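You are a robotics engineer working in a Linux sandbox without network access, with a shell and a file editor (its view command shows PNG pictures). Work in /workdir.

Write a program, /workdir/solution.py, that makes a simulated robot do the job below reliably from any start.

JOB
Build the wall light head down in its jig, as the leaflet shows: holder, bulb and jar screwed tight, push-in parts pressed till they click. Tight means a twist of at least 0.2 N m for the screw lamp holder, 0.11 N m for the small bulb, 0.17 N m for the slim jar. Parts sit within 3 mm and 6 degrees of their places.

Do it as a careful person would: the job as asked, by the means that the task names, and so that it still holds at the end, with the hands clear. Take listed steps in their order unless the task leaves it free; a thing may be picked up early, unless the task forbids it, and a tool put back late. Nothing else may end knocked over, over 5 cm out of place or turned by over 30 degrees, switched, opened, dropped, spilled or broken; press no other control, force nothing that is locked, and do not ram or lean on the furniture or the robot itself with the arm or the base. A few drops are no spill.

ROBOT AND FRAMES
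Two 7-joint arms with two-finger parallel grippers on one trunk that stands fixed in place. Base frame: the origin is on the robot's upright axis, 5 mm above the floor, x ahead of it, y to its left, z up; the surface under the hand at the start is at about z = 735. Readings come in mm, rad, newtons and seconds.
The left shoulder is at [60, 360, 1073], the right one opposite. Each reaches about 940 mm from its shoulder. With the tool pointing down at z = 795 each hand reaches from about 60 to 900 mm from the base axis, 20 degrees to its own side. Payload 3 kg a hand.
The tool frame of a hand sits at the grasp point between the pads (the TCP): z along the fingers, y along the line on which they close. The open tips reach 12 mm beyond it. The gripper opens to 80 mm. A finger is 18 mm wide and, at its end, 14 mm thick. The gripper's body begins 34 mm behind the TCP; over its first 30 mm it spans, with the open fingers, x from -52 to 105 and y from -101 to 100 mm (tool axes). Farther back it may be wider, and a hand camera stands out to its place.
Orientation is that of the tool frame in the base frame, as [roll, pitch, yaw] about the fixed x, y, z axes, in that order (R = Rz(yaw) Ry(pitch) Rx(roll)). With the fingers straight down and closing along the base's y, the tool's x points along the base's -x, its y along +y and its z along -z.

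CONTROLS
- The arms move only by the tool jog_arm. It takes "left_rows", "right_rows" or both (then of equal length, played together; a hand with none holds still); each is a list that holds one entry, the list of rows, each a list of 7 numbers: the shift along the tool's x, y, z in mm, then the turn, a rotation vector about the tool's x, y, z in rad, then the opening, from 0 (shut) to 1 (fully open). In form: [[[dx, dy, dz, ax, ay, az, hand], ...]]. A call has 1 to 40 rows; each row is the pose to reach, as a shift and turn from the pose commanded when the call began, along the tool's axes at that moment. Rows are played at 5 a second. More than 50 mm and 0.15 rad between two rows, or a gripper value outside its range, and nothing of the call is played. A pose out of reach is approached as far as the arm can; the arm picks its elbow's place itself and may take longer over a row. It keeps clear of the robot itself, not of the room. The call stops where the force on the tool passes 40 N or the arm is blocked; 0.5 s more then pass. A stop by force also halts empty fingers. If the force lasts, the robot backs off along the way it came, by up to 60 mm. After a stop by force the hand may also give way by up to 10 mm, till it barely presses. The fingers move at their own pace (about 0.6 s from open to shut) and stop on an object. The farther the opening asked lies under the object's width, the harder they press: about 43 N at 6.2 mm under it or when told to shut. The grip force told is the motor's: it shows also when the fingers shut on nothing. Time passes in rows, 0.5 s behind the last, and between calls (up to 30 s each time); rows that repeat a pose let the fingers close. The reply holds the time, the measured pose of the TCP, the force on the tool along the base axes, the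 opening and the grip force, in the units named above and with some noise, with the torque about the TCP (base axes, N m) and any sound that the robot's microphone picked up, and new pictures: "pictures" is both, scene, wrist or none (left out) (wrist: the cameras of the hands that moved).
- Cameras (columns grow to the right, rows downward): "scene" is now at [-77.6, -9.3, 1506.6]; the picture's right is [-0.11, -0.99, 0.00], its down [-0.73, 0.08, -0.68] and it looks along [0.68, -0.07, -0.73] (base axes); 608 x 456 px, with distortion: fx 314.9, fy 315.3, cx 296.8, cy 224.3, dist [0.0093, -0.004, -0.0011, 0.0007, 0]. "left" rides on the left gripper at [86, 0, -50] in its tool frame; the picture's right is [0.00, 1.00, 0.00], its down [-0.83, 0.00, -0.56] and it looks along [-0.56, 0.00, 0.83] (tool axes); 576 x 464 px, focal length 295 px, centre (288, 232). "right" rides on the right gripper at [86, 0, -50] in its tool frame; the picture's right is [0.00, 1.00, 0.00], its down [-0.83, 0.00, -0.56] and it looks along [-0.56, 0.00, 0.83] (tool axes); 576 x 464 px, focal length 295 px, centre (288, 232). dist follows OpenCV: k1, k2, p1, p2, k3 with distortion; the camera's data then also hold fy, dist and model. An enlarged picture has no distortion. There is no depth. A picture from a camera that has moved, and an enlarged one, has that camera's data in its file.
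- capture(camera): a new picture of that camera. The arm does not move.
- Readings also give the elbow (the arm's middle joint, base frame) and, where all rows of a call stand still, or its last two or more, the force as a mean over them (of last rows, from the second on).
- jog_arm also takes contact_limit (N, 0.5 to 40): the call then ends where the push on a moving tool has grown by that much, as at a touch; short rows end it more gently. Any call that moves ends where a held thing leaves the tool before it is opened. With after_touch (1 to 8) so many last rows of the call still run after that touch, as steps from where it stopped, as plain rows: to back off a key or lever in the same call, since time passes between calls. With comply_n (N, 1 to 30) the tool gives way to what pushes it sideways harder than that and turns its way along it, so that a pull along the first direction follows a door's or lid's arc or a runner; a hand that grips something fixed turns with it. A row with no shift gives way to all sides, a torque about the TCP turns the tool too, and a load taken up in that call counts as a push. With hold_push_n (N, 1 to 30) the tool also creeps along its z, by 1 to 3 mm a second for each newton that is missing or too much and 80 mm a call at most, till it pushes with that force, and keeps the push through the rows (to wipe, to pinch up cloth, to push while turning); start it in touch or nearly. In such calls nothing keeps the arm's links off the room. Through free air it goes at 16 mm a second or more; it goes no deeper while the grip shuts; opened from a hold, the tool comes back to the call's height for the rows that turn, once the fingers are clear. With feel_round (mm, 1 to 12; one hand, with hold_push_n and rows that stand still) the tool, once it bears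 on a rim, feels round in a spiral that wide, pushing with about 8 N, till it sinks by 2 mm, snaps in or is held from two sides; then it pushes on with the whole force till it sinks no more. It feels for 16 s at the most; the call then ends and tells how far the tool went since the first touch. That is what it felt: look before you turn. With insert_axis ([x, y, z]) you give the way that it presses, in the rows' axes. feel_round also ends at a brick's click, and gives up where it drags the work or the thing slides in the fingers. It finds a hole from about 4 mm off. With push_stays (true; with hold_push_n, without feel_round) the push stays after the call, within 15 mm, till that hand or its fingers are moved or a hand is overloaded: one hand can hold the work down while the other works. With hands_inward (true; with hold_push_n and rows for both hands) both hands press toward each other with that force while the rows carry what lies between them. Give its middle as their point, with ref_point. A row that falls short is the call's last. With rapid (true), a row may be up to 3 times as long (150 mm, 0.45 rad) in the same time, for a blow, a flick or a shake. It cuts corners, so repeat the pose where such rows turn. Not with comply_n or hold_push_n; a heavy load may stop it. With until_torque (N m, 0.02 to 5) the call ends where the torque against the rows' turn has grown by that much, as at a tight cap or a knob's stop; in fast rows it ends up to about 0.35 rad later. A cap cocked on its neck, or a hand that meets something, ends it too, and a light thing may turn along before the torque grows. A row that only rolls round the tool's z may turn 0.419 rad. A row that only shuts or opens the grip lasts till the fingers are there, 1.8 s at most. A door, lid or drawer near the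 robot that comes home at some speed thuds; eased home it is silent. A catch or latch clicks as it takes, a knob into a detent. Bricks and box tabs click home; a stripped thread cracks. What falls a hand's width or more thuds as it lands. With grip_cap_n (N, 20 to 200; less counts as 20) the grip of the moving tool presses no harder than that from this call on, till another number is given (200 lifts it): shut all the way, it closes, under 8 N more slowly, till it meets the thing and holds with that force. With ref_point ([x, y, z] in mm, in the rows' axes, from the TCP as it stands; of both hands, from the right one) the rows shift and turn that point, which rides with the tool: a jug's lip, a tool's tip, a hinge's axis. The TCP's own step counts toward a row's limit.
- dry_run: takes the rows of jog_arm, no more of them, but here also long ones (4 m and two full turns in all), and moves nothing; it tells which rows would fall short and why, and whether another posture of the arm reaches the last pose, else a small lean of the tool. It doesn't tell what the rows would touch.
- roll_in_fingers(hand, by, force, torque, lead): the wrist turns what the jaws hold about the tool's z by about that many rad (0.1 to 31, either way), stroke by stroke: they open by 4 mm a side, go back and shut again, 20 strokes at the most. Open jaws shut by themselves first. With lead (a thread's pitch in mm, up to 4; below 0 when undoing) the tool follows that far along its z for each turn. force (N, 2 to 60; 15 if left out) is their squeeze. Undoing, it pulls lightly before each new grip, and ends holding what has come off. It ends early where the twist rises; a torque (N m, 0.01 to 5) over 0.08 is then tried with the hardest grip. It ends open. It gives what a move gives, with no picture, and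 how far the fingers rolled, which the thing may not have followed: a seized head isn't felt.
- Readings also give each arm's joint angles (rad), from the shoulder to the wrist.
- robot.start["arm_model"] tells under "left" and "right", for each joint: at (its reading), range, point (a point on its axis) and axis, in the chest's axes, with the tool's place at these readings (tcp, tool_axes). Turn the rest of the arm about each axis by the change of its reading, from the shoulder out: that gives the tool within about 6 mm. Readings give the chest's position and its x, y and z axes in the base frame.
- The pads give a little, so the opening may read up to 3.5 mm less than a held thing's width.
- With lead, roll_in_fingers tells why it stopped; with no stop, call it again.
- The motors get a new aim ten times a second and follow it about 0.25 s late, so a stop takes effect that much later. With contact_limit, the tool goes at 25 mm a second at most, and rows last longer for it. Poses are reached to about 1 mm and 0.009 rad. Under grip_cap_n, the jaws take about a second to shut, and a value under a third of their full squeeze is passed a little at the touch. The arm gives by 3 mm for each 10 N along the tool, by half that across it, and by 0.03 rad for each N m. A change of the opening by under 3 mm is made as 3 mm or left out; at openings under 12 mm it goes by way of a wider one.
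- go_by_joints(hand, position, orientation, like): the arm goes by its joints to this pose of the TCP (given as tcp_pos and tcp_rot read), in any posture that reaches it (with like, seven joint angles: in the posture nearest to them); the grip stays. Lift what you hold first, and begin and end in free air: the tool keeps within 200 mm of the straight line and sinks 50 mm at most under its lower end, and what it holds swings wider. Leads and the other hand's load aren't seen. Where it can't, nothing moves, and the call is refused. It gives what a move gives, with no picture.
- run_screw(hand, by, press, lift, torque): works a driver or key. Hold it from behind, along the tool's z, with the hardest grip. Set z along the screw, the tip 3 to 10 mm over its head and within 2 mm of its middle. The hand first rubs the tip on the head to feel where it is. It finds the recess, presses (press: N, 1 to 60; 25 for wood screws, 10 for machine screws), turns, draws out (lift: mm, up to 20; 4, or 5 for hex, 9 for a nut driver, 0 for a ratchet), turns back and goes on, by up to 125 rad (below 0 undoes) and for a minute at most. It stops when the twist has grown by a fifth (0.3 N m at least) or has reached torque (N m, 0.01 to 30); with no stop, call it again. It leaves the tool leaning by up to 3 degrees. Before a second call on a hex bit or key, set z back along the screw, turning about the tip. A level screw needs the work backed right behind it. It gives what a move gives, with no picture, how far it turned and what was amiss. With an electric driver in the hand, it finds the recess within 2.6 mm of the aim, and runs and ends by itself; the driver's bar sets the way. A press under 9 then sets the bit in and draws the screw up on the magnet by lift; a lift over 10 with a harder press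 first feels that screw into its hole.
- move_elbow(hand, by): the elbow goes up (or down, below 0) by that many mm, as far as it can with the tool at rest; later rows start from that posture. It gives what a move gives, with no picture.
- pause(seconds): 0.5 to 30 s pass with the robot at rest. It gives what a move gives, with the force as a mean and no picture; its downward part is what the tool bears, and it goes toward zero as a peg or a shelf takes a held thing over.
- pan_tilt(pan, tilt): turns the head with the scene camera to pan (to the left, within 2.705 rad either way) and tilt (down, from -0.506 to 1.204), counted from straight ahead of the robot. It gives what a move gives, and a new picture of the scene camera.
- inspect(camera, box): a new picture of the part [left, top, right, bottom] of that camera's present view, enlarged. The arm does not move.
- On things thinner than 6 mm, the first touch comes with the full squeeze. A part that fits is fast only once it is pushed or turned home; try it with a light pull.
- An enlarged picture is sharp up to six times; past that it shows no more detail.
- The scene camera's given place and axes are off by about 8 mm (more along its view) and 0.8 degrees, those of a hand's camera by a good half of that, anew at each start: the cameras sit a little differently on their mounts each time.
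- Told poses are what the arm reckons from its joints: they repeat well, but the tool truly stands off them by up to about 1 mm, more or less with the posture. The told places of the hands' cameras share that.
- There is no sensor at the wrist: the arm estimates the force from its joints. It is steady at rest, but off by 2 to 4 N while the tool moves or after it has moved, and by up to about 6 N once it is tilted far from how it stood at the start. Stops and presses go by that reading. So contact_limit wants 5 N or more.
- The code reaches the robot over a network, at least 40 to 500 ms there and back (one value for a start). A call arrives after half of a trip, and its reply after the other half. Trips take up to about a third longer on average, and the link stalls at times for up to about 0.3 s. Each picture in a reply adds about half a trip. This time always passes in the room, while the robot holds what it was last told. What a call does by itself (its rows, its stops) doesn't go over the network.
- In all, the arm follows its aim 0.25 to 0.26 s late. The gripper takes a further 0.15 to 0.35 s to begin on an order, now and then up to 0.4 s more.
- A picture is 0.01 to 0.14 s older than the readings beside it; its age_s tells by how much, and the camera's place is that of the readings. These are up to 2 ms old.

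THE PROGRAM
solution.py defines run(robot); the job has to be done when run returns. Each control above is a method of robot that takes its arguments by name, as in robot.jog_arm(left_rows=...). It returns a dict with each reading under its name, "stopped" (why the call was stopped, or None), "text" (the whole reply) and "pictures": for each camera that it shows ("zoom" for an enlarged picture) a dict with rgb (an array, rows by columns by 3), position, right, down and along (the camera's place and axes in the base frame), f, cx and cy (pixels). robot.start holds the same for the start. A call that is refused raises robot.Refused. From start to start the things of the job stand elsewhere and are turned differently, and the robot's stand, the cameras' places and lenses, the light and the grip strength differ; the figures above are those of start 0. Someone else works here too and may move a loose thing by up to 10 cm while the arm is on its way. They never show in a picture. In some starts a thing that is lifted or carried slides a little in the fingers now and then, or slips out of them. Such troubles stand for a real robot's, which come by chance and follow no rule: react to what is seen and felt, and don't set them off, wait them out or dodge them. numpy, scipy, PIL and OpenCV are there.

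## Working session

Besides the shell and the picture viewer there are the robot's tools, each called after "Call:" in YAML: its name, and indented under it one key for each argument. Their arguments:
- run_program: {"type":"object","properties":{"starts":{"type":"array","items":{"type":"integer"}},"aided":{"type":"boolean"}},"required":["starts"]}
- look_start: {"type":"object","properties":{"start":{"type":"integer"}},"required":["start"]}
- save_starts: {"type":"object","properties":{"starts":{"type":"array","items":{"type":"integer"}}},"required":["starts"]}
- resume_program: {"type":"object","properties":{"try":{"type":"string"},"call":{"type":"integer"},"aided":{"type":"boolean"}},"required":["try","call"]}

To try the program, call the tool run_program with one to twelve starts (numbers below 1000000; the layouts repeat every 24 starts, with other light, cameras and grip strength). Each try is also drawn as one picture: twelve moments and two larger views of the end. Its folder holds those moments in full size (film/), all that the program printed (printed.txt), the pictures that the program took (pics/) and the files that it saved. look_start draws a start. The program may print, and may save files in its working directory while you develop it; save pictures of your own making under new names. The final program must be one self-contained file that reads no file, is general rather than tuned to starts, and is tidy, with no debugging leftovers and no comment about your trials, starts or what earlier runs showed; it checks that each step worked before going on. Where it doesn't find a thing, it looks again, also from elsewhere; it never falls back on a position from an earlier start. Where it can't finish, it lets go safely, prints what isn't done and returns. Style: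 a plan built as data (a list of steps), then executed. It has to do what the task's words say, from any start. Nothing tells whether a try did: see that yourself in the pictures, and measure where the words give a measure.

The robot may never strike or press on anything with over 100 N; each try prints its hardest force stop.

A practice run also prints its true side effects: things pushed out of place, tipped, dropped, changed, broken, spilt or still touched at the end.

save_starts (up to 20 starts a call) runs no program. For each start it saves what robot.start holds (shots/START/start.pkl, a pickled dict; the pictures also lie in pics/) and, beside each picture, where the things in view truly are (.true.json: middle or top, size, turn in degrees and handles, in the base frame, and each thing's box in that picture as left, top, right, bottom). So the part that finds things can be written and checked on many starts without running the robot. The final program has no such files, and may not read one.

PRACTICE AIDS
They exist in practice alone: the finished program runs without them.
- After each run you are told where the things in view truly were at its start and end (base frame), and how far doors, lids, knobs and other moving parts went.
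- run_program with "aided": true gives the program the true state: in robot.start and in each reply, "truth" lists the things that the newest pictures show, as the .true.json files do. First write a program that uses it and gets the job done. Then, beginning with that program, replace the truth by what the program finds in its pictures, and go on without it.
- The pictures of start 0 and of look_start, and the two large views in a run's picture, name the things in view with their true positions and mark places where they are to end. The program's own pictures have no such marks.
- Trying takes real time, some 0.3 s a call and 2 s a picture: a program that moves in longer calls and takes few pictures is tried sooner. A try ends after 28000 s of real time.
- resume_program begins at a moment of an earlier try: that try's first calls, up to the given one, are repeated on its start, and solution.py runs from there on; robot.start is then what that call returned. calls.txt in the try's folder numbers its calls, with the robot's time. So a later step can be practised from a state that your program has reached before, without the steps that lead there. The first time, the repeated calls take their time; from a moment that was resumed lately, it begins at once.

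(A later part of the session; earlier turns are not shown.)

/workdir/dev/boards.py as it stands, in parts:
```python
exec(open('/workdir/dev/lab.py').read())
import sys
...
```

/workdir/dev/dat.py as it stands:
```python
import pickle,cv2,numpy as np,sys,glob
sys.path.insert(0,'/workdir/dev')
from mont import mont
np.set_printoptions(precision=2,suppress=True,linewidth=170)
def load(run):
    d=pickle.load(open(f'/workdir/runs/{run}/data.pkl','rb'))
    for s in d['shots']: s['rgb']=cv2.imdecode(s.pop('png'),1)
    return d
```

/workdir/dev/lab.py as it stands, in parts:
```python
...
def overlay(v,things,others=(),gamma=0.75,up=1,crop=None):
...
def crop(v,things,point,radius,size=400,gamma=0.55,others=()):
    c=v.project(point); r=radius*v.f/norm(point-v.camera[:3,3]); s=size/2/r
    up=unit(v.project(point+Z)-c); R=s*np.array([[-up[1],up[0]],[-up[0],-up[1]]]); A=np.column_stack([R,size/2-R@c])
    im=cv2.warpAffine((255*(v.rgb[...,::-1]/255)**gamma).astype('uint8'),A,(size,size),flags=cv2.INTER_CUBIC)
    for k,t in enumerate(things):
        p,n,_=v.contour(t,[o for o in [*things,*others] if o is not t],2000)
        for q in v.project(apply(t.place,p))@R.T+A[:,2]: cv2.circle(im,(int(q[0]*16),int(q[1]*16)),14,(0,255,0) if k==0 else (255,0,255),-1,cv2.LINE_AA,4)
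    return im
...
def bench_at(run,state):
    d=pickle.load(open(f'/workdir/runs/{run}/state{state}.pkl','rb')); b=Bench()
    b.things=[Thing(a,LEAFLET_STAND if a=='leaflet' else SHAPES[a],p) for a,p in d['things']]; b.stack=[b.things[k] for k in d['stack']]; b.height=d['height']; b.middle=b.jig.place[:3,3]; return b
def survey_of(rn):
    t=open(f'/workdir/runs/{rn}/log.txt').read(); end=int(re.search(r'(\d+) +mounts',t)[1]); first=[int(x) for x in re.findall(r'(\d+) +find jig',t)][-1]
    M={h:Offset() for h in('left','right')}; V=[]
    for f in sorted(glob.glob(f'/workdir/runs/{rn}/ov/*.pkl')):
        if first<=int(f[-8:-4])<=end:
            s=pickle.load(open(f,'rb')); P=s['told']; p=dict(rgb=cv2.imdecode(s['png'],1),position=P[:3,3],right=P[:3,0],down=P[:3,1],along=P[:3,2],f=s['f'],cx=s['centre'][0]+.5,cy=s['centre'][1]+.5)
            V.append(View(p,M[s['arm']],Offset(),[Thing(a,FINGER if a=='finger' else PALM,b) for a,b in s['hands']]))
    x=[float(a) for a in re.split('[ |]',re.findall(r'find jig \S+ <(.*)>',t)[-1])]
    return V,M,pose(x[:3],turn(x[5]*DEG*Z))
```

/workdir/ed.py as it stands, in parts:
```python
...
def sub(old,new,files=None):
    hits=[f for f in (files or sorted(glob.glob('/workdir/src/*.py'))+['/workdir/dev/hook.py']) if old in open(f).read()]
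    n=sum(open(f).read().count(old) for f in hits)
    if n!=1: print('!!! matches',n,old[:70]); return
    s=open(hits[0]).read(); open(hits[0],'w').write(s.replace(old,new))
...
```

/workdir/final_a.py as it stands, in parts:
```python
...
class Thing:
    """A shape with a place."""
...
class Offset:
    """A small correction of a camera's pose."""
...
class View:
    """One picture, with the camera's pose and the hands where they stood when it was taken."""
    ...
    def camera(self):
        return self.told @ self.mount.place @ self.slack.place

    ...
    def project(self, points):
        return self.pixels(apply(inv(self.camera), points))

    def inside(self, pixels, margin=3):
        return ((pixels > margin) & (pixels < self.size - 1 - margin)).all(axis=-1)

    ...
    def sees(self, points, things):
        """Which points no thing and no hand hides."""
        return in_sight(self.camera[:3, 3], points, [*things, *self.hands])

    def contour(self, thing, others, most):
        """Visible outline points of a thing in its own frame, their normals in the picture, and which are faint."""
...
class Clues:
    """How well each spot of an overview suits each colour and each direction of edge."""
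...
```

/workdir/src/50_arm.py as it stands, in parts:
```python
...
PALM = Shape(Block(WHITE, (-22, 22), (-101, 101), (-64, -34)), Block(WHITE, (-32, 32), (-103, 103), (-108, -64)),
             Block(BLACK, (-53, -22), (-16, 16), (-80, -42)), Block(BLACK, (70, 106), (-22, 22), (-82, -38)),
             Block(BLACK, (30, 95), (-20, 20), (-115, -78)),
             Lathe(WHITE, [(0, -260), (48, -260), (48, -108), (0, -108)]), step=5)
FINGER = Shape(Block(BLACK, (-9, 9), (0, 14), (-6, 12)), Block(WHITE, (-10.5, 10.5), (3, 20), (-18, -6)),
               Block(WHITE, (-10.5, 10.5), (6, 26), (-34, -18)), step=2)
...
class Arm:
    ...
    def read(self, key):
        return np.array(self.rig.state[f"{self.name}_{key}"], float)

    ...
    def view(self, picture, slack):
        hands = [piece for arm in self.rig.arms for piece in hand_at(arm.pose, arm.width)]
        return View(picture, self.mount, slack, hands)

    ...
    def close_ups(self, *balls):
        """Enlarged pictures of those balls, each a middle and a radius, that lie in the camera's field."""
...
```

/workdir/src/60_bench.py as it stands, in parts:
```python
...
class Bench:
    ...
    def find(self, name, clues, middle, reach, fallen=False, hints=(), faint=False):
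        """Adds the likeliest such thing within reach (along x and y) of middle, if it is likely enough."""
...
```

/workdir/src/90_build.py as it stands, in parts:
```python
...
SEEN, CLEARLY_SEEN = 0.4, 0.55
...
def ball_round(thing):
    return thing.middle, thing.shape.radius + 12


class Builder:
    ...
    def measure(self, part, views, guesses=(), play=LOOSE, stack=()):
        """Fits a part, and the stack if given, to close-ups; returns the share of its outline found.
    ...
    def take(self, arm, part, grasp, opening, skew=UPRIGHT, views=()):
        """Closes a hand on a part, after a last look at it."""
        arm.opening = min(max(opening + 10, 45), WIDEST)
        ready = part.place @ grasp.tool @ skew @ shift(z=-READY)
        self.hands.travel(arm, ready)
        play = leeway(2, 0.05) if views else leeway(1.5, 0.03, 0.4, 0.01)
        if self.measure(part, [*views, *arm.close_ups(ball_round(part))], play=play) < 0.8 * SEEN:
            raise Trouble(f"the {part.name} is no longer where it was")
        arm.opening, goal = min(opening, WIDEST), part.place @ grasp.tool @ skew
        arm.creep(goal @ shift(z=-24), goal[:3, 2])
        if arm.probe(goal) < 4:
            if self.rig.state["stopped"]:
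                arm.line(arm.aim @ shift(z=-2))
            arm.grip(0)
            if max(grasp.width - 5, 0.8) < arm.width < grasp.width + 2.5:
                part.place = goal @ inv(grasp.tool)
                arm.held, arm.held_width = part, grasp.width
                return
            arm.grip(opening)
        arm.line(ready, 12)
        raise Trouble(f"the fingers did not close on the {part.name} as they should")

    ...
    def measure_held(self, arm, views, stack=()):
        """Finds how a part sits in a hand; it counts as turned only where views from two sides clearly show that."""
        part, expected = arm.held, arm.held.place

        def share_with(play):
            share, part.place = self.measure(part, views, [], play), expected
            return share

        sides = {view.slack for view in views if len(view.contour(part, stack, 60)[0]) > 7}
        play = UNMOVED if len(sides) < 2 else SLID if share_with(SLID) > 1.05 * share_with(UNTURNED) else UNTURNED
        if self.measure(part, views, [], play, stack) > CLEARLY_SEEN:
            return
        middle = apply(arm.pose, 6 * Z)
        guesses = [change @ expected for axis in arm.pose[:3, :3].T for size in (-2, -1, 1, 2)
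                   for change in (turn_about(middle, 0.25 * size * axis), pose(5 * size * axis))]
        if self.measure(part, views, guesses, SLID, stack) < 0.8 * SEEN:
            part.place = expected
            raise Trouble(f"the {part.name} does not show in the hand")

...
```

```bash
cd /workdir && ./lg 046_start140 | awk '/step 10 /,/step 11 /' | grep -E "pick" | cut -c1-200; python3 -c "
import cv2,numpy as np
ims=[cv2.imread(f'runs/046_start140/m/{k}.jpg') for k in (111,112,114,116,118)]
print([i.shape for i in ims])
top=ims[0]; row=np.hstack(ims[1:])
w=max(top.shape[1],row.shape[1]); pad=lambda a:np.pad(a,((0,0),(0,w-a.shape[1]),(0,0)))
cv2.imwrite('v/a.png',np.vstack([pad(top),pad(row)]))"; cat src/30_fit.py
```

```text
711 pick -> (2.40 right <601.6 -209.4 786.1|14.7 5.4 108.5> (G(w18.8 t16 z44) 32.80 <0.0 0.0 0.0|0.0 0.0 0.0>))
770 pick -> (1.55 right <592.9 -237.4 785.4|7.6 0.9 -85.2> (G(w18.8 t-8 z43) 32.80 <0.0 0.0 0.0|0.0 0.0 0.0>))
783 pick -> (2.71 right <591.9 -237.2 785.6|7.6 -1.3 -100.0> (G(w18.8 t-8 z43) 32.80 <0.0 0.0 0.0|0.0 0.0 0.0>))
796 pick -> (3.38 right <592.4 -237.1 785.6|7.2 2.8 -70.1> (G(w18.8 t-8 z43) 32.80 <0.0 0.0 0.0|0.0 0.0 0.0>))
810 pick -> (4.51 right <592.1 -236.4 784.4|-0.3 0.1 -100.0> (G(w18.8 t-0 z42) 32.80 <0.0 0.0 0.0|0.0 0.0 0.0>))
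[(464, 1728, 3), (464, 576, 3), (464, 576, 3), (464, 576, 3), (464, 576, 3)]


# ---------------------------------------------------------------- fitting models to pictures

PALENESS = np.array([-0.72, 0, 1])  # of red, green and blue; nil for wood, in light and in shade


class Offset:
    """A small correction of a camera's pose."""

    def __init__(self):
        self.place = np.eye(4)


class View:
    """One picture, with the camera's pose and the hands where they stood when it was taken."""

    def __init__(self, picture, mount, slack, hands):
        self.rgb = np.ascontiguousarray(picture["rgb"], dtype=np.uint8)
        axes = np.array([picture["right"], picture["down"], picture["along"]]).T
        self.told = pose(picture["position"], Rotation.from_matrix(axes).as_matrix())
        self.f, self.centre = picture["f"], np.array([picture["cx"], picture["cy"]]) - 0.5
        self.size = np.array(self.rgb.shape[1::-1])
        self.mount, self.slack, self.hands = mount, slack, hands

    @property
    def camera(self):
        return self.told @ self.mount.place @ self.slack.place

    def pixels(self, local):
        return self.f * local[..., :2] / np.maximum(local[..., 2:], 1) + self.centre

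    def project(self, points):
        return self.pixels(apply(inv(self.camera), points))

    def inside(self, pixels, margin=3):
        return ((pixels > margin) & (pixels < self.size - 1 - margin)).all(axis=-1)

    def remoteness(self, point):
        """The distance of a point from the camera, and more if it is hidden or not well in the picture."""
        aside = np.abs(2 * self.project(point) / self.size - 1).max()
        return norm(point - self.camera[:3, 3]) + 200 * min(aside, 2) ** 8 + 300 * (not self.sees(point[None], [])[0])

    def on_level(self, pixels, height):
        """Where the rays through pixels meet a level plane."""
        flat = (np.asarray(pixels, float) - self.centre) / self.f
        camera = self.camera
        rays = flat @ camera[:3, :2].T + camera[:3, 2]
        return camera[:3, 3] + rays * (height - camera[2, 3]) / np.minimum(rays[..., 2:], -0.05)

    def sees(self, points, things):
        """Which points no thing and no hand hides."""
        return in_sight(self.camera[:3, 3], points, [*things, *self.hands])

    def contour(self, thing, others, most):
        """Visible outline points of a thing in its own frame, their normals in the picture, and which are faint."""
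        local = inv(self.camera) @ thing.place
        points, tangents, outward = thing.shape.outline(inv(local)[:3, 3])
        pixels = self.pixels(apply(local, points))
        run = self.pixels(apply(local, points + tangents)) - pixels
        long = np.linalg.norm(run, axis=1) * apply(local, points)[:, 2] / self.f > 0.25
        keep = np.flatnonzero(self.inside(pixels) & long)
        keep = keep[sample(len(keep), 2 * most)]
        shown, faint = thing.shape.showing(inv(local)[:3, 3], points[keep], outward[keep])
        shown[shown] = self.sees(apply(thing.place, points + 0.15 * outward)[keep[shown]], others)
        return points[keep[shown]], unit(run[keep[shown], ::-1] * (1, -1)), faint[shown]

    def edges(self, pixels, normals, reach, glass):
        """For each outline pixel, how far along its normal the picture's edge lies, and how clear it is."""
        scale = 4 if reach >= 20 else 2 if reach >= 9 or glass else 1
        channels = np.column_stack([np.eye(3), PALENESS * (4 if glass else 1.5)]).astype(np.float32)
        steps = np.arange(-int(reach / scale) - 4, int(reach / scale) + 5) * scale
        line = pixels[:, None] + steps[:, None] * normals[:, None]
        aside = 2 * scale * (normals[:, ::-1] * (1, -1))[:, None]
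        low, high = np.maximum([line.min(axis=(0, 1)) - 5 * scale, line.max(axis=(0, 1)) + 6 * scale], 0).astype(int)
        patch = cv2.GaussianBlur(self.rgb[low[1]:high[1], low[0]:high[0]], (0, 0), 0.7 * scale)
        left, middle, right = (cv2.remap(patch, (line + k * aside - low).astype(np.float32), None,
                                         cv2.INTER_LINEAR, borderMode=cv2.BORDER_REPLICATE) @ channels
                               for k in (-1, 0, 1))
        profile = (left + middle + right) / 3
        slope = np.linalg.norm(profile[:, 2:] - profile[:, :-2], axis=2)
        askew = np.linalg.norm(right - left, axis=2)[:, 2:-2] / 2
        before, here, after = slope[:, :-2], slope[:, 1:-1], slope[:, 2:]
        contrast = np.maximum(here - askew - np.percentile(slope, 20, axis=1, keepdims=True), 0)
        contrast /= 40 + profile[:, 2:-2, :3].mean(axis=2)
        clear = contrast ** 2 / (contrast ** 2 + 0.05 ** 2) * (here >= before) * (here > after)
        merit = clear * contrast ** 0.3 * np.exp(-(steps[2:-2] / reach) ** 2)
        best = np.arange(len(pixels)), merit.argmax(axis=1)
        bend = np.minimum(before[best] + after[best] - 2 * here[best], -1e-3)
        return steps[2:-2][best[1]] + scale * np.clip((before[best] - after[best]) / (2 * bend), -1, 1), clear[best]


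Match = namedtuple("Match", "view thing points normals faint found clear grain")


def match(view, thing, others, reach, most=120):
    """Pairs the outline of a thing with the edges of a picture up to reach mm away."""
    points, normals, faint = view.contour(thing, [other for other in others if other is not thing], most)
    if len(points) < 6:
        return None
    local = apply(inv(view.camera) @ thing.place, points)
    grain = np.median(local[:, 2]) / view.f
    pixels = view.pixels(local)
    offsets, clear = view.edges(pixels, normals, float(np.clip(reach / grain, 2.5, 60)), thing.shape.colour == GLASS)
    return Match(view, thing, points, normals, faint, (pixels * normals).sum(axis=1) + offsets, clear, grain)


def misses(pair):
    local = apply(inv(pair.view.camera) @ pair.thing.place, pair.points)
    return (pair.view.pixels(local) * pair.normals).sum(axis=1) - pair.found, local


def share_found(pairs):
    hits, lacks = 0.0, 8.0
    for pair in pairs:
        found = pair.clear / (1 + (misses(pair)[0] / max(1.0, 0.3 / pair.grain)) ** 4)
        hits, lacks = hits + found.sum(), lacks + (1 - found) @ np.where(pair.faint, 0.3, 1)
    return hits / (hits + lacks)


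def orange_found(views, thing):
    """How red the pictures are where a thing is orange, which tells its two ends apart."""
    points = apply(thing.place, thing.shape.skin[thing.shape.skin[:, 6] == ORANGE, :3])
    if not views or not len(points):
        return 0.0
    shown = [cv2.remap(view.rgb, np.float32([view.project(points)]), None, cv2.INTER_LINEAR)[0] for view in views]
    red, _, blue = np.vstack(shown).T + 10.0
    return np.mean((red - blue) / (red + blue))


def leeway(place, angle, height=None, lean=None):
    """How far a pose may be off: along x and y, about z, along z, and about x and y."""
    height, lean = place if height is None else height, angle if lean is None else lean
    return np.array([place, place, height, lean, lean, angle], float)


SLACK = leeway(0.25, 0.0008)


def members(item):
    return item if isinstance(item, tuple) else (item,)


def sensitivities(pair, local, items):
    """How the misses of a match change with a shift and a turn of each item."""
    push = np.column_stack([pair.normals, -(pair.normals * local[:, :2]).sum(axis=1) / local[:, 2]])
    push *= pair.view.f / local[:, 2:]
    jacobian = np.zeros((len(push), len(items), 6))
    for k, item in enumerate(items):
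        if item in (pair.view.mount, pair.view.slack):
            jacobian[:, k] = -np.hstack([push, np.cross(local, push)])
        elif pair.thing in members(item):
            way = push @ pair.view.camera[:3, :3].T
            lever = apply(pair.thing.place, pair.points) - members(item)[0].middle
            jacobian[:, k] = np.hstack([way, np.cross(lever, way)])
    return jacobian.reshape(len(push), -1)


def fit(views, things, free, others=(), reaches=(4, 2, 1, 0.5), most=120):
    """Moves things and cameras till the outlines lie on the pictures' edges.

    free maps each camera offset, thing, or tuple of things that move as one, to its leeway.
    Returns the share of each thing's outline that was found.
    """
    stiff = np.concatenate([np.zeros(0), *free.values()]) ** -2.0
    moved = np.zeros(len(stiff))
    others = list(dict.fromkeys([*things, *others]))
    for reach in reaches:
        pairs = [match(view, thing, others, reach, most) for view in views for thing in things]
        pairs = [pair for pair in pairs if pair]
        for width in (0.6, 0.35, 0.2) if free else ():
            normal, pull = np.diag(stiff), stiff * moved
            for pair in pairs:
                miss, local = misses(pair)
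                jacobian = sensitivities(pair, local, free)
                sigma = max(0.6, width * reach / pair.grain)
                weight = pair.clear / (1 + (miss / sigma) ** 2 / 2) ** 2 / (1.5 + 0.5 * sigma) ** 2
                normal += jacobian.T @ (jacobian * weight[:, None])
                pull += jacobian.T @ (weight * miss)
            steps = -np.linalg.solve(normal, pull)
            moved += steps
            for item, step in zip(free, steps.reshape(-1, 6)):
                if isinstance(item, Offset):
                    item.place = item.place @ pose(step[:3], turn(step[3:]))
                    continue
                change = pose(step[:3]) @ turn_about(members(item)[0].middle, step[3:])
                for thing in members(item):
                    thing.place = change @ thing.place
    return [share_found([pair for pair in pairs if pair.thing is thing]) for thing in things]
```

View /workdir/v/a.png

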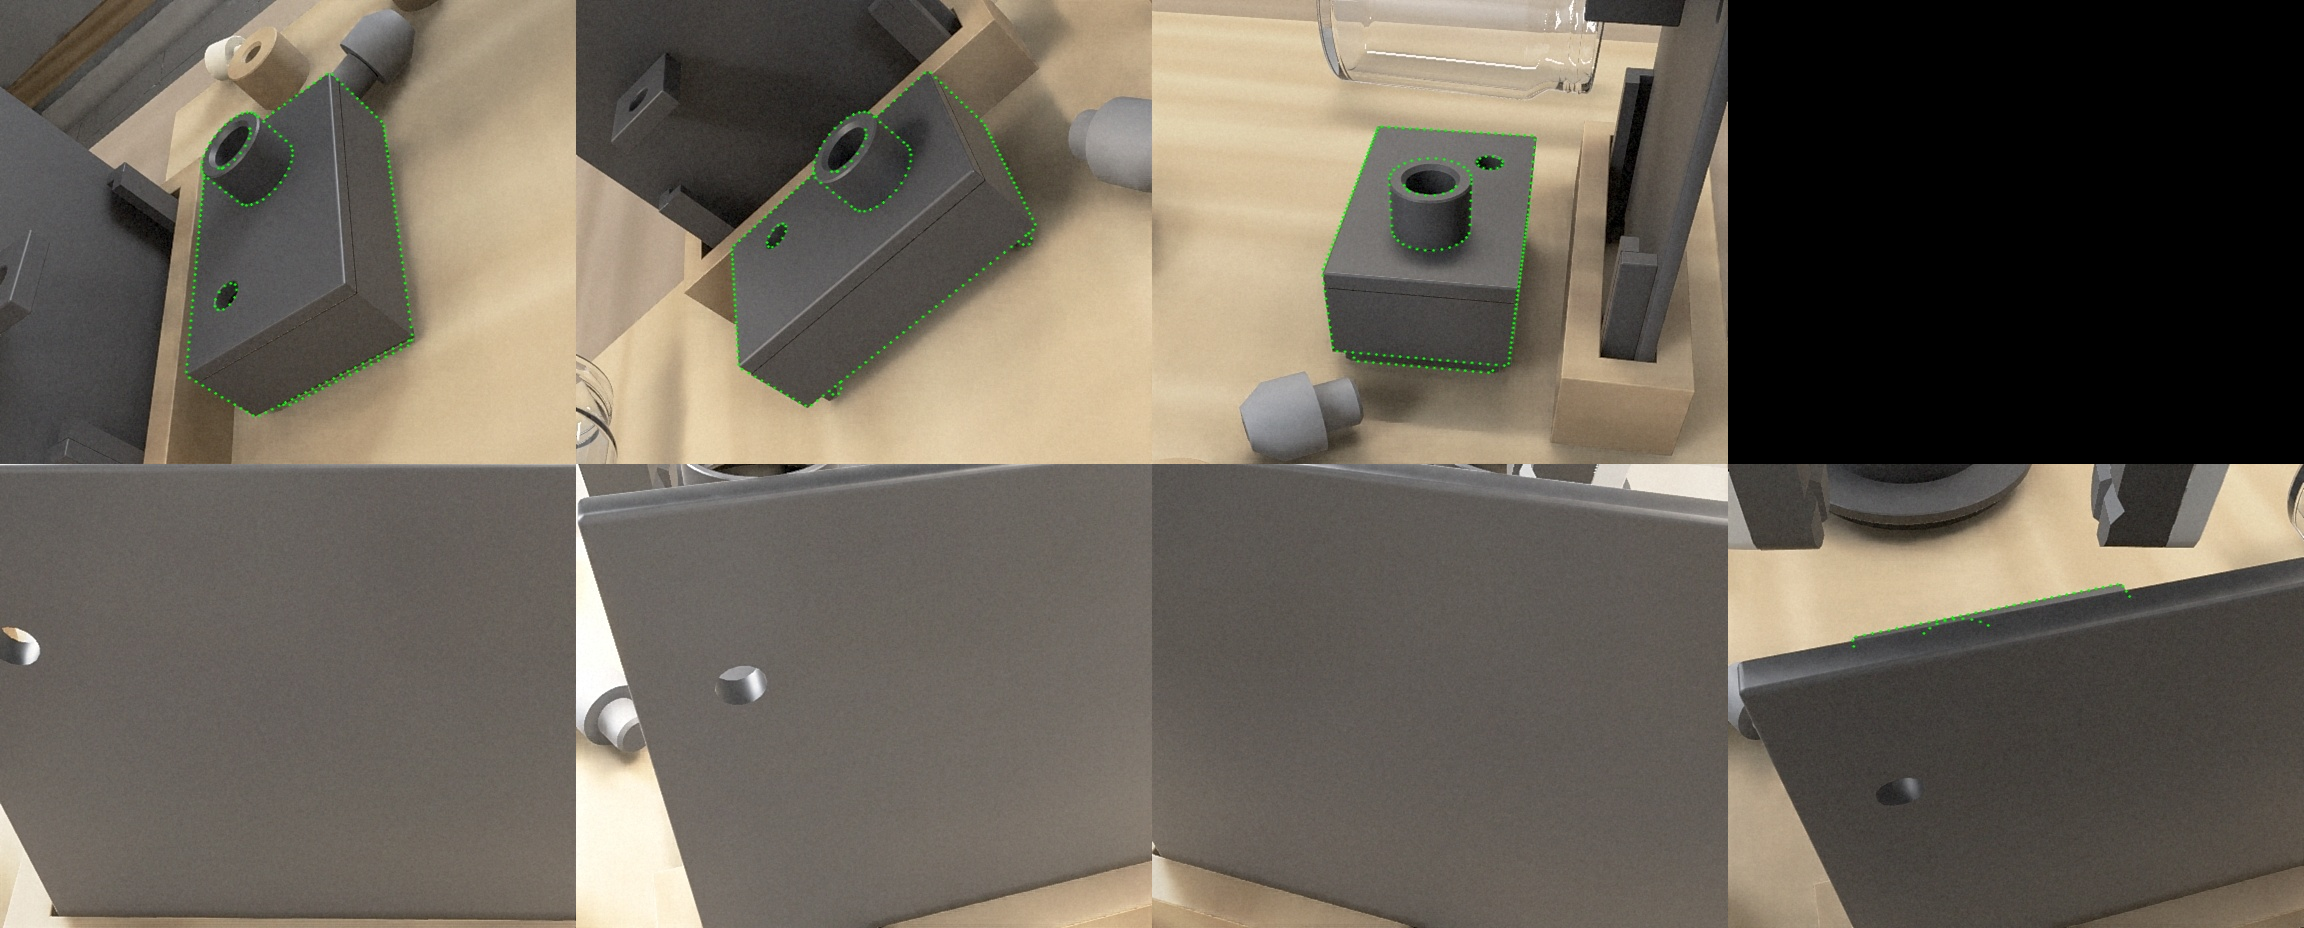

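```bash
cd /workdir && cat ed.py && cat > /tmp/e1.py <<'EOF'
exec(open('ed.py').read())
sub('''    def edges(self, pixels, normals, reach, glass):''','''    def shows(self, thing, others):
        return len(self.contour(thing, [other for other in others if other is not thing], 60)[0]) > 7

    def edges(self, pixels, normals, reach, glass):''')
sub('''        sides = {view.slack for view in views if len(view.contour(part, stack, 60)[0]) > 7}''','''        sides = {view.slack for view in views if view.shows(part, stack)}''')
sub('''        """Closes a hand on a part, after a last look at it."""''','''        """Closes a hand on a part, after a last look at it unless something hides it from the hand's camera."""''')
sub('''        if self.measure(part, [*views, *arm.close_ups(ball_round(part))], play=play) < 0.8 * SEEN:
''','''        views = [*views, *arm.close_ups(ball_round(part))]
        shown = any(view.shows(part, self.bench.things) for view in views)
        if shown and self.measure(part, views, play=play) < 0.8 * SEEN:
''')
EOF
python3 /tmp/e1.py && cat > dev/t142.py <<'EOF'
exec(open('/workdir/dev/lab.py').read())
rn='046_start142'
st=pickle.load(open(f'/workdir/runs/{rn}/state15.pkl','rb')); M={'left':Offset(),'right':Offset()}
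for m,p in zip(M.values(),st['mounts']): m.place=p
def ovs(lo,hi):
    V=[]
    for f in sorted(glob.glob(f'/workdir/runs/{rn}/ov/*.pkl')):
        if lo<=int(f[-8:-4])<=hi:
            s=pickle.load(open(f,'rb')); P=s['told']; p=dict(rgb=cv2.imdecode(s['png'],1),position=P[:3,3],right=P[:3,0],down=P[:3,1],along=P[:3,2],f=s['f'],cx=s['centre'][0]+.5,cy=s['centre'][1]+.5)
            v=View(p,M[s['arm']],Offset(),[Thing(a,FINGER if a=='finger' else PALM,b) for a,b in s['hands']]); v.i=int(f[-8:-4]); V.append(v)
    return V
b=bench_at(rn,15); b.things=[t for t in b.things if t.name!='jar']
print(b.middle,b.height)
pt=np.array([912,-698,773.])
ims=[]
for v in ovs(1150,1300):
    if v.inside(v.project(pt),10):
        print(v.i,v.project(pt).round(),v.sees(pt[None],[]))
        im=crop(v,[],pt,110,300,0.8); cv2.putText(im,str(v.i),(3,18),0,0.6,(0,255,255),2); ims.append(im)
cv2.imwrite('/workdir/v/a.png',np.hstack(ims))
cv2.imwrite('/workdir/v/b.png',np.hstack([cv2.resize(overlay(v,[]),None,fx=.4,fy=.4) for v in ovs(1150,1185)]))
C=[Clues(v) for v in ovs(1185,1300)]
t=time.time()
print(b.find('jar',C,b.middle+(-30,0,0),(340,690),fallen=True),time.time()-t,b.things[-1].name,b.things[-1].middle)
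EOF
python3 dev/t142.py
```

```text
import glob
def sub(old,new,files=None):
    hits=[f for f in (files or sorted(glob.glob('/workdir/src/*.py'))+['/workdir/dev/hook.py']) if old in open(f).read()]
    n=sum(open(f).read().count(old) for f in hits)
    if n!=1: print('!!! matches',n,old[:70]); return
    s=open(hits[0]).read(); open(hits[0],'w').write(s.replace(old,new))
def method(name,new,file=None):
    """replace def name (method or function) by new text"""
    import re
    hits=[(f,m) for f in sorted(glob.glob(f'/workdir/src/{file or ""}*.py')) for m in re.finditer(r'^( *)def '+name+r'\(',open(f).read(),re.M)]
    if len(hits)!=1: print('!!! defs',len(hits),name); return
    f,m=hits[0]; s=open(f).read(); lines=s[m.start():].split('\n'); k=1
    while k<len(lines) and (not lines[k].strip() or len(lines[k])-len(lines[k].lstrip())>len(m.group(1))): k+=1
    while not lines[k-1].strip(): k-=1
    rest='\n'.join(lines[k:])
    open(f,'w').write(s[:m.start()]+(new.strip('\n')+'\n'+rest if new else rest.lstrip('\n')))
[580.72  -4.15 747.06] 747.0173302197077
1154 [ 96. 798.] [False]
1292 [ 90. 667.] [ True]
False 25.45699119567871 grommet [626.43  50.49 894.04]
```

View /workdir/v/a.png

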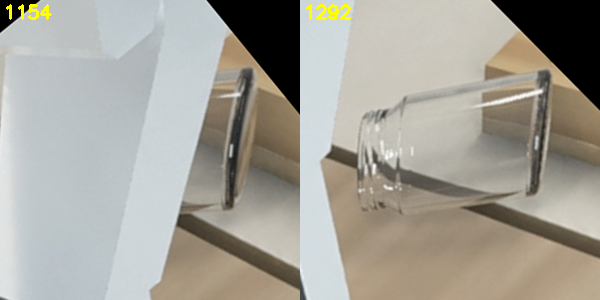

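```bash
cd /workdir && for r in runs/0*; do if [ -f $r/log.txt ] && grep -q "slipped out" $r/log.txt; then echo "$(basename $r): $(grep "slipped out" $r/log.txt | awk '{print $1":"$3":"$5}' | tr '\n' ' ') => $(tail -n 30 $r/printed.txt | grep -E 'built|Stopped' | cut -c1-70)"; fi; done; cat src/20_parts.py src/25_plan.py
```

```text
013_start14: 223:pick_up:disc  => 
013_start15: 153:pick_up:disc  => 
015_start14: 142:insert:hood  => 
015_start15: 282:insert:disc 896:pick_up:plate 1143:carry_out:plate 1143:the:slipped  => 
015_start19: 193:pick_up:disc 321:pick_up:disc  => 
019_start28: 302:insert:disc  => The wall light is built.
019_start38: 300:insert:disc 920:pass_on:connector  => The wall light is built.
020_start58: 558:insert:pipe  => The wall light is built.
021_start52: 1405:insert:collar  => The wall light is built.
021_start59: 800:pick_up:cover 853:insert:cover  => The wall light is built.
021_start61: 692:pick_up:cover  => The wall light is built.
024_start60: 1505:insert:collar  => The wall light is built.
035_start127: 331:pick_up:disc  => The wall light is built.
035_start129: 309:pick_up:disc  => The wall light is built.
045_start130: 821:insert:cover  => The wall light is built.
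045_start131: 363:pick_up:disc 1259:pick_up:bulb  => The wall light is built.
045_start136: 334:pick_up:disc  => The wall light is built.
046_start142: 805:pick_up:grommet 1147:pass_on:jar  => Stopped: the jar was not found. Not done: jar, collar.


# ---------------------------------------------------------------- the kit, each part as it stands in the jig

POST = [(0, 18), (4, 18), (4, 96), (2, 98), (0, 98)]
BOARD = 9.0
PLATFORMS = {"jig": 18.0, "left board": BOARD, "right board": BOARD}
SHAPES = {
    "jig": Shape(Block(STEEL, (-80, 100), (-70, 70), (2.3, 10)), Block(WOOD, (-78, 98), (-68, 68), (10, 18)),
                 tube(WHITE, 42.3, 44.4, 18, 58), *fence(WOOD, (-7.4, 7.4), (-7.4, 7.4), (18, 36), 8.8),
                 Lathe(WOOD, POST, (66.8, 39.8)), Lathe(WOOD, POST, (66.8, -39.8)), step=4),
    "leaflet": Shape(Block(WHITE, (0, 3), (-210, 210), (0, 297)), step=12),
    "left board": Shape(Block(WOOD, (-75, 195), (-237, 73), (-BOARD, 0)), tube(WHITE, 42.3, 44.4, 0, 40),
                        tube(WOOD, 7.5, 15, 0, 16, (140, -195)), step=4),
    "right board": Shape(Block(WOOD, (-234, 36), (-135, 175), (-BOARD, 0)),
                         *fence(WOOD, (0, 12.7), (-51, 51), (0, 20), 8),
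                         *fence(WOOD, (-206.6, -191.4), (-112.4, -91.2), (0, 10), 8),
                         *fence(WOOD, (-151.6, -136.4), (-112.4, -91.2), (0, 10), 8),
                         tube(WOOD, 6.1, 13, 0, 11.3, (-84, -100)), tube(WOOD, 3.5, 11, 0, 16, (-24, -100)), step=4),
    "hood": Shape(Lathe(BLACK, [(0, 24), (8, 24), (62, 50), (62, 52), (0, 52)]),
                  Lathe(STEEL, [(0, 52), (4.9, 52), (4.9, 148.5), (3.7, 150), (0, 150)]),
                  Block(BLACK, (-7, 7), (-7, 7), (1.6, 27)), Block(BLACK, (-5.5, 5.5), (-5.5, 5.5), (0, 1.6)),
                  step=2.5),
    "disc": Shape(Lathe(WHITE, [(5.6, 0), (40.5, 0), (41.9, 1.5), (41.9, 4.6), (40.5, 6), (13, 6), (13, 20),
                                (6.8, 20), (5.6, 19)]), marks=[Mark(5.6, 19)]),
    "spacer": Shape(Lathe(GREY, [(6.8, 0), (9.95, 0), (9.95, 44), (6.8, 44), (5.6, 43), (5.6, 1)]),
                    marks=[Mark(5.6, 43)], step=1.5),
    "lid": Shape(Lathe(BRASS, [(6.2, 0.2), (25.9, 0.2), (25.9, 15), (24, 15), (23, 14), (23, 3), (6.2, 3)]),
                 marks=[Mark(23, 14), Mark(22.9, 3.6), Mark(6.2, 3), Mark(6.2, 0.2, (0, -1)), Mark(25.9, 3, (1, 0))]),
    "holder": Shape(Lathe(WHITE, [(6.7, 0.1), (13.5, 0.1), (13.5, 36.9), (8.8, 36.9), (7.3, 35.5), (7.3, 18),
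                                  (5.3, 18), (5.3, 1.5)]), step=1.5,
                    marks=[Mark(7.3, 35.5), Mark(8.8, 36.9), Mark(5.3, 1.5, (0, -1)), Mark(13.5, 13.85, (1, 0))]),
    "sleeve": Shape(Lathe(RED, [(15.3, 0.1), (18, 0.1), (18, 21.9), (15.3, 21.9), (14.2, 21), (14.2, 1)])),
    "pipe": Shape(tube(BLACK, 42.9, 44.9, 0, 110), *fence(BLACK, (49.4, 89.3), (-32.3, 32.3), (0, 40), 2.7),
                  Block(BLACK, (43, 47), (-35, 35), (0, 40)), Block(BLACK, (49.4, 89.3), (-32.3, 32.3), (0, 22)),
                  *both_sides(BLACK, (89, 92), (35, 41), (0, 37)), *both_sides(BLACK, (28, 43), (32, 35), (0, 40)),
                  *both_sides(BLACK, (37, 43), (22, 32), (0, 40)),
                  Block(WHITE, (49.4, 61.2), (-32.3, 32.3), (22, 32)),
                  Block(WHITE, (75.8, 89.3), (-32.3, 32.3), (22, 32)),
                  Block(WHITE, (61.2, 75.8), (-4.7, 4.7), (22, 32)),
                  *both_sides(WHITE, (61.2, 75.8), (25.3, 32.3), (22, 32)), step=3),
    "connector": Shape(Block(WHITE, (-7, 7), (-10, 10), (2, 31)), Block(WHITE, (-5.6, 5.6), (-8.6, 8.6), (0, 2)),
                       *both_sides(ORANGE, (-5.6, 5.6), (1.3, 8.2), (31, 33.8)), step=1.2),
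    "cover": Shape(Block(BLACK, (-22, 22), (-35, 35), (6, 28.1)), *both_sides(BLACK, (-18, 18), (29, 31), (0, 6)),
                   Lathe(BLACK, [(6.1, 28.1), (9.4, 28.1), (9.4, 40), (7.1, 40), (6.1, 39.2)], (0, -14)),
                   marks=[Mark(3.4, 28.1, at=(11, 19))]),
    "grommet": Shape(Lathe(GREY, [(0, 0), (4.4, 0), (5.5, 0.9), (5.5, 10), (9, 10), (9, 20), (5, 26), (0, 26)]),
                     marks=[Mark(2.8, 26)], step=1),
    "plate": Shape(Block(BLACK, (9, 12), (-50, 50), (0, 100)), Block(BLACK, (-12, 9), (9, 29), (63, 68)),
                   *both_sides(BLACK, (1.4, 9), (42, 46), (0, 40)), *both_sides(BLACK, (1.4, 4.9), (36.5, 42), (0, 40)),
                   marks=[Mark(3.8, 68, at=(-3, 19))], step=3),
    "pin": Shape(Lathe(WHITE, [(0, 0), (1.8, 0), (3, 1.2), (3, 15), (7, 15), (7, 27), (6, 28), (0, 28)]), step=1),
    "bulb": Shape(Lathe(STEEL, [(0, 0), (3, 0), (6.7, 5), (6.7, 20), (0, 20)]),
                  Lathe(WHITE, [(0, 20), (8.3, 20), (15.6, 36), (15.6, 48), (14.8, 52.5), (11.5, 57.5), (6.2, 61),
                                (0, 62)]), step=1.5),
    "jar": Shape(Lathe(GLASS, [(0, 0), (22, 0), (22, 16), (26, 22), (26, 92), (23.3, 94.5), (0, 94.5)])),
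    "collar": Shape(Lathe(BLACK, [(39, 0), (41, 0), (42.4, 2), (42.4, 7), (47, 7), (47, 10.3), (30, 10.3), (30, 24.6),
                                  (27.2, 24.6), (27.2, 7.5), (39, 7.5)])),
}
LEAFLET_STAND = Shape(Block(WHITE, (-8, 150), (-220, 220), (-12, 302)), step=12)

# How things may lie about, in the order in which they are looked for.
UPRIGHT, FLAT, UPSIDE_DOWN = pose(), turn(PI / 2 * X), turn(PI * X)
ATTITUDES = {
    "jig": [UPRIGHT], "leaflet": [turn(0.51 * Y)], "hood": [UPRIGHT], "pipe": [UPRIGHT], "left board": [UPRIGHT],
    "right board": [UPRIGHT], "plate": [UPRIGHT], "disc": [UPRIGHT], "collar": [UPRIGHT], "cover": [UPRIGHT],
    "lid": [UPRIGHT], "sleeve": [UPRIGHT, FLAT], "bulb": [UPRIGHT, turn(78 * DEG * X)], "holder": [UPRIGHT, FLAT],
    "spacer": [UPRIGHT, FLAT], "connector": [UPRIGHT, FLAT, turn(PI / 2 * Y)],
    "grommet": [UPRIGHT, FLAT], "pin": [UPRIGHT, FLAT, UPSIDE_DOWN], "jar": [UPRIGHT, FLAT],
}
TWO_ENDED = ("spacer", "sleeve")
# The least turn about its axis after which a part is the same, and the least after which it looks much the same.
SYMMETRY = {"hood": PI / 2, "connector": PI}
LIKENESS = {"pipe": 8 * DEG, "connector": PI / 4, "cover": PI / 2, "plate": PI}
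JAR_BARREL = 57 * Z  # the middle of the part of the jar that shows best


def twins(thing, upturned=True):
    """The poses in which a thing looks much as it does in its present one."""
    whole = SYMMETRY.get(thing.name, 2 * PI)
    least = LIKENESS.get(thing.name, whole)
    turns = [spin * Z for spin in np.arange(least, whole - 0.01, least)]
    if upturned and thing.name not in (*TWO_ENDED, "hood"):
        turns += [PI * X, PI * Y] if thing.name in ("cover", "plate") else [PI * X]
    pivots = [thing.shape.core]
    if thing.name == "jar" and abs(thing.place[2, 2]) < 0.5:
        pivots.append(JAR_BARREL)
    return [thing.place @ turn_about(pivot, vector) for pivot in pivots for vector in turns]


# ---------------------------------------------------------------- the plan

# The part goes to the point at of its host. It is lined up at each of the offsets via on the way there, engages at
# the height entry, may be let go to slide the last fall by itself, and is pushed or screwed home over the last bite.
Step = namedtuple("Step", "part host at via entry fall bite torque lead", defaults=[0, 0, 0, 0])
PLAN = [
    Step("hood", "jig", (0, 0, 18.3), [(0, 0, 78), (0, 0, 47)], 17.7),
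    Step("disc", "hood", (0, 0, 52), [(0, 0, 107)], 98, fall=50),
    Step("spacer", "hood", (0, 0, 72), [(0, 0, 86)], 78, fall=6),
    Step("disc", "hood", (0, 0, 116), [(0, 0, 43)], 34, fall=3),
    Step("lid", "hood", (0, 0, 136), [(0, 0, 22)], 14, fall=3),
    Step("holder", "hood", (0, 0, 139), [(0, 0, 20)], 11, bite=10, torque=0.2, lead=1.5),
    Step("sleeve", "holder", (0, 0, 0), [(0, 0, 45)], 37, fall=28),
    Step("pipe", "hood", (0, 0, 52), [(0, 0, 130), (0, 0, 80)], 70, fall=10),
    Step("connector", "pipe", (68.5, 15, 22), [(5, 0, 22)], 10, fall=6, bite=4),
    Step("connector", "pipe", (68.5, -15, 22), [(5, 0, 22)], 10, fall=10, bite=4),
    Step("cover", "pipe", (69.4, 0, 34), [(16, 0, 33), (0, 0, 27)], 6, fall=3, bite=4),
    Step("grommet", "cover", (0, -14, 30), [(0, 0, 18)], 10, bite=6),
    Step("plate", "pipe", (83.3, 0, 0), [(3, 0, 68), (3, 0, 45)], 37, fall=3),
    Step("pin", "plate", (-3, 19, 53), [(0, 0, 23)], 15, fall=9, bite=8),
    Step("bulb", "holder", (0, 0, 18), [(0, 0, 27)], 19, bite=12, torque=0.11, lead=2.8),
    Step("jar", "lid", (0, 0, 3), [(0, 0, 88), (0, 0, 32)], 12, bite=10, torque=0.17, lead=3),
    Step("collar", "pipe", (0, 0, 103), [(0, 0, 86)], 72, fall=28, bite=6),
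]
```

```bash
cd /workdir; cat dev/hook.py
```

```text
# ================================================================ DEV HOOK
import pickle as _pk, time as _tm, re as _re, traceback as _tb, os as _os
np.set_printoptions(precision=2, suppress=True, linewidth=200)
_D = dict(depth=0, calls=0, t=0, n=0, f=None, step=-1, truth=[], builder=None)
def _s(a):
    if isinstance(a, np.ndarray) and a.shape == (4, 4): return '<' + ' '.join(f'{v:.1f}' for v in a[:3, 3]) + '|' + ' '.join(f'{v:.1f}' for v in [*(swing(Z * np.sign(a[2, 2] + 1e-9), a[:3, 2])[:2] / DEG), heading(a) / DEG]) + '>'
    if isinstance(a, np.ndarray): return str(a.round(1)) if a.size < 8 else '.'
    if isinstance(a, (Arm, Thing)): return a.name
    if isinstance(a, Step): return a.part
    if isinstance(a, Grasp): return f'G(w{a.width} t{np.arctan2(a.tool[2, 0], -a.tool[2, 2]) / DEG:.0f} z{a.tool[2, 3]:.0f})'
    if isinstance(a, (float, np.floating)): return f'{a:.2f}'
    if isinstance(a, (tuple, list)): return '(' + ' '.join(map(_s, a)) + ')' if len(a) < 6 else f'[{len(a)}]'
    if isinstance(a, (View, Clues)): return 'v'
    return str(a)[:300]
def note(*a):
    if _D['f'] is None: _D['f'] = open('log.txt', 'a')
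    print(f"{_D['calls']:4d} " + ' ' * _D['depth'] + ' '.join(map(_s, a)), file=_D['f'], flush=True)
def _trace(cls, *names, quiet=False):
    for name in names:
        def make(f, name):
            def g(self, *a, **k):
                if not quiet: note(name, *a)
                _D['depth'] += 1
                try: r = f(self, *a, **k)
                except Trouble as t:
                    if not getattr(t, 'told', 0): note('TROUBLE', name, t); t.told = 1
                    raise
                finally: _D['depth'] -= 1
                if quiet: note(name, *(a if quiet == 2 else ()), '->', r)
                return r
            return g
        if hasattr(cls, name): setattr(cls, name, make(getattr(cls, name), name))
_trace(Builder, *[n for n, f in vars(Builder).items() if callable(f) and n not in 'home aim planner measure measure_held loose balls __init__ offset height attempt roll is_within persist recover tidy_up is_safe'.split()])
_of = Builder.offset
def _off(self, step, part):
    r = _of(self, step, part); f = __import__('sys')._getframe(1)
    if f.f_code.co_name == 'lower': note('probed', r)
    if f.f_back.f_code.co_name == 'is_home': note('verify', 0.0, r)
    return r
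Builder.offset = _off
_ln = Arm.line
def _l(self, goal, step=20):
    _ln(self, goal, step)
    if step == 10: note('  res', (self.pose - goal)[:3, 3], rotvec(self.pose @ inv(goal)) * 1000)
Arm.line = _l
_trace(Arm, 'nothing'); _trace(Planner, 'pick', 'hand_over', 'finishing', 'put_down', 'shove', quiet=True); _trace(Hands, 'watch', quiet=True); _trace(Arm, 'probe', quiet=True)
_wm = Arm.would_meet
def _w(self, poses):
    r = _wm(self, poses); _D['calls'] += 1
    if r: note('WOULD MEET', self.name, poses[-1])
    return r
Arm.would_meet = _w
_lk = likeliest
def likeliest(clues, shape, *a):
    r = _lk(clues, shape, *a); note('find', shape, *r); return r
_call = Rig.call
_STD = None
def _c(self, control, **k):
    _D['calls'] += 1
    try: r = _call(self, control, **k)
    except Dropped: note('# DROP', control, self.state['stopped'], self.left.width, self.right.width); raise
    _D['t'] = r.get('t', _D['t'])
    extra = {a: b for a, b in r.items() if a not in self.robot.start and 'allow a turn' not in a and 'stopped in' not in a and 'so far' not in a and a not in ('stopped', 'text', 'truth', 'pictures')}
    if 'truth' in r: _D['truth'] = r['truth']
    hand = k.get('hand') or ('left' if 'left_rows' in k else 'right')
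    opts = {a: b for a, b in k.items() if 'rows' not in a and a != 'insert_axis'}
    if control in ('move_elbow', 'go_by_joints'): note('ELBOW' if 'elb' in control else 'UNTWIST', hand, np.array(r[hand + '_elbow']), np.array(r[hand + '_joint angles']), r['stopped'])
    if control != 'inspect' and (opts and r['stopped'] or r['stopped'] or any('mean' not in a for a in extra)):
        note('#', control, hand, str(opts), ('touch' if 'changed by' in r['stopped'] else 'STOP ' + str(r['stopped'])[:160]) if r['stopped'] else '', str({a: b for a, b in extra.items() if 'mean' not in a} or ''), 'F', np.array(r[hand + '_ft_force']), 'w', r[hand + '_grip_width'])
    if control != 'inspect':
        with open('texts.txt', 'a') as f: print(_D['calls'], control, opts, r['text'].replace('\n', ' ; '), file=f)
    return r
Rig.call = _c
_grip = Arm.grip
def _g(self, o, *a, **k):
    _grip(self, o, *a, **k); note('grip', self.name, o, '->', self.width, float(self.read('finger_force')))
Arm.grip = _g
def _overlay(v, things, others):
    im = np.ascontiguousarray((255 * (v.rgb[..., ::-1] / 255) ** 0.7).astype('uint8'))
    for k, t in enumerate(things):
        p, n, _ = v.contour(t, [o for o in [*things, *others] if o is not t], 200)
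        for q in v.project(apply(t.place, p)): cv2.circle(im, (int(q[0] * 16), int(q[1] * 16)), 12, (0, 255, 0) if k == 0 else (255, 0, 255), -1, cv2.LINE_AA, 4)
    up = v.camera[2, :2]
    return np.ascontiguousarray(im[::-1, ::-1] if up[1] > 0 else im)
_LONG = {'hood': 'cone hood', 'disc': 'centring disc', 'spacer': 'spacer tube', 'lid': 'drilled lid', 'holder': 'screw lamp holder', 'sleeve': 'sealing sleeve', 'pipe': 'bracket pipe', 'connector': 'lever connector', 'cover': 'bracket cover', 'plate': 'wall plate', 'bulb': 'small bulb', 'jar': 'slim jar', 'collar': 'trim collar', 'jig': 'lamp jig'}
_ov = Arm.overview
def _o(self):
    v = _ov(self); _os.makedirs('ov', exist_ok=True)
    _pk.dump(dict(png=cv2.imencode('.jpg', v.rgb, [1, 96, cv2.IMWRITE_JPEG_SAMPLING_FACTOR, cv2.IMWRITE_JPEG_SAMPLING_FACTOR_444])[1], told=v.told, f=v.f, centre=v.centre, arm=self.name, hands=[(h.name, h.place) for h in v.hands], truth=_D['truth']), open(f"ov/{_D['calls']:04d}.pkl", 'wb'))
    return v
Arm.overview = _o
_measure = Builder.measure
def _m(self, part, views, *a, **k):
    before = part.place; _D['n'] += 1; _os.makedirs('m', exist_ok=True)
    if SAVE: _pk.dump(dict(part=self.bench.things.index(part), things=[(t.name, t.place) for t in self.bench.things], stack=[self.bench.things.index(t) for t in self.bench.stack],
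        views=[dict(png=cv2.imencode('.jpg', v.rgb, [1, 96, cv2.IMWRITE_JPEG_SAMPLING_FACTOR, cv2.IMWRITE_JPEG_SAMPLING_FACTOR_444])[1], told=v.told, f=v.f, centre=v.centre, mount=v.mount.place, slack=id(v.slack), hands=[(h.name, h.place) for h in v.hands]) for v in views]), open(f"m/{_D['n']:03d}.pkl", 'wb'))
    r = _measure(self, part, views, *a, **k)
    tr = [t for t in _D['truth'] if t['name'] == _LONG.get(part.name)]
    tr = min(tr, key=lambda t: norm(t['centre'] - part.middle)) if tr else None
    note(f"m{_D['n']:03d}", part.name, len(views), 'share', r, 'moved', part.middle - apply(before, part.shape.middle), f'{norm(swing(before[:3, 2], part.place[:3, 2])) / DEG:.1f}deg',
         *(['truth err', part.middle - tr['centre'], f"tilt {np.arccos(part.place[2, 2]) / DEG:.1f}/{tr['tilt']}"] if tr else []))
    if views: cv2.imwrite(f"m/{_D['n']:03d}.jpg", np.hstack([_overlay(v, [part] + [t for t in self.bench.stack if t is not part], self.bench.things) for v in views]))
    return r
Builder.measure = _m
def _save(b, tag):
    _pk.dump(dict(calls=_D['calls'], things=[(t.name, t.place) for t in b.bench.things], stack=[b.bench.things.index(t) for t in b.bench.stack], height=b.bench.height,
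                  mounts=[a.mount.place for a in b.rig.arms], openings=[a.opening for a in b.rig.arms], start=_D['start']), open(f'state{tag}.pkl', 'wb'))
_carry = Builder.carry_out
def _co(self, step):
    i = [k for k, s in enumerate(PLAN) if s is step][0]
    if i < _D.get("first", 0) or i > (LAST if LAST >= 0 else _D.get("first", 0)): return
    _save(self, i); note(f'===== step {i} {step.part} t={_D["t"]:.0f} cpu={_tm.process_time():.0f}'); _D['step'] = i
    if not any(t.name == step.host for t in self.bench.stack): return
    try: _carry(self, step)
    except Trouble as t:
        if not SKIP: raise
        note('SKIPPED', t); print('SKIPPED', step.part, t)
        for arm in self.rig.arms:
            if arm.held: self.hands.park(arm); self.bench.things.remove(arm.held); arm.held = None; arm.grip(80)
    _save(self, i + 1)
Builder.carry_out = _co
_look = Builder.look_about
def _la(self):
    _D['builder'] = self
    if not RESUME:
        _look(self); _pk.dump([(t.name, t.place) for t in self.bench.things], open('found.pkl', 'wb')); note('mounts', *[a.mount.place for a in self.rig.arms]); return
    d = _D['resume']; self.rig.state.update(_D['now'])
    self.bench.things = [Thing(n, LEAFLET_STAND if n == 'leaflet' else SHAPES[n], p) for n, p in d['things']]
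    self.bench.stack = [self.bench.things[k] for k in d['stack']]; self.bench.height = d['height']; self.bench.middle = self.bench.jig.place[:3, 3]; self.tidied = self.bench.jig.place
    for a, m, o in zip(self.rig.arms, d['mounts'], d['openings']): a.mount.place, a.opening, a.aim = m, o, a.pose
Builder.look_about = _la
class _Proxy:
    def __init__(s, r, start): s._r, s.start = r, start
    def __getattr__(s, n): return getattr(s._r, n)
_run = run
def run(robot):
    global RESUME
    _D['start'] = robot.start
    if robot.start['t'] > 5:
        import glob; best = 9
        for f in glob.glob('/workdir/runs/*/state*.pkl'):
            try: n = _pk.load(open(f, 'rb'))['calls'] if f.split('/')[-2].endswith(_os.getcwd().split('_')[-1]) else 0; dt = abs(float(_re.search(rf'^{n} ([\d.]+)', open(_os.path.dirname(f) + '/calls.txt').read(), _re.M)[1]) - robot.start['t'])
            except Exception: continue
            if dt < best: best, RESUME = dt, (f.split('/')[-2], int(f.split('state')[-1][:-4]))
    if RESUME:
        d = _D['resume'] = _pk.load(open(f'/workdir/runs/{RESUME[0]}/state{RESUME[1]}.pkl', 'rb'))
        _D.update(first=RESUME[1], now=robot.start, start=d['start'], calls=d['calls']); robot = _Proxy(robot, d['start'])
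    try: _run(robot)
    except Exception as e: note('CRASH'); print(_tb.format_exc(), file=_D['f'], flush=True); print('CRASH', repr(e)[:100])
    print('step', _D['step'], 't', round(_D['t']), 'cpu', round(_tm.process_time()), 'MB', __import__('resource').getrusage(0).ru_maxrss // 1000)
```

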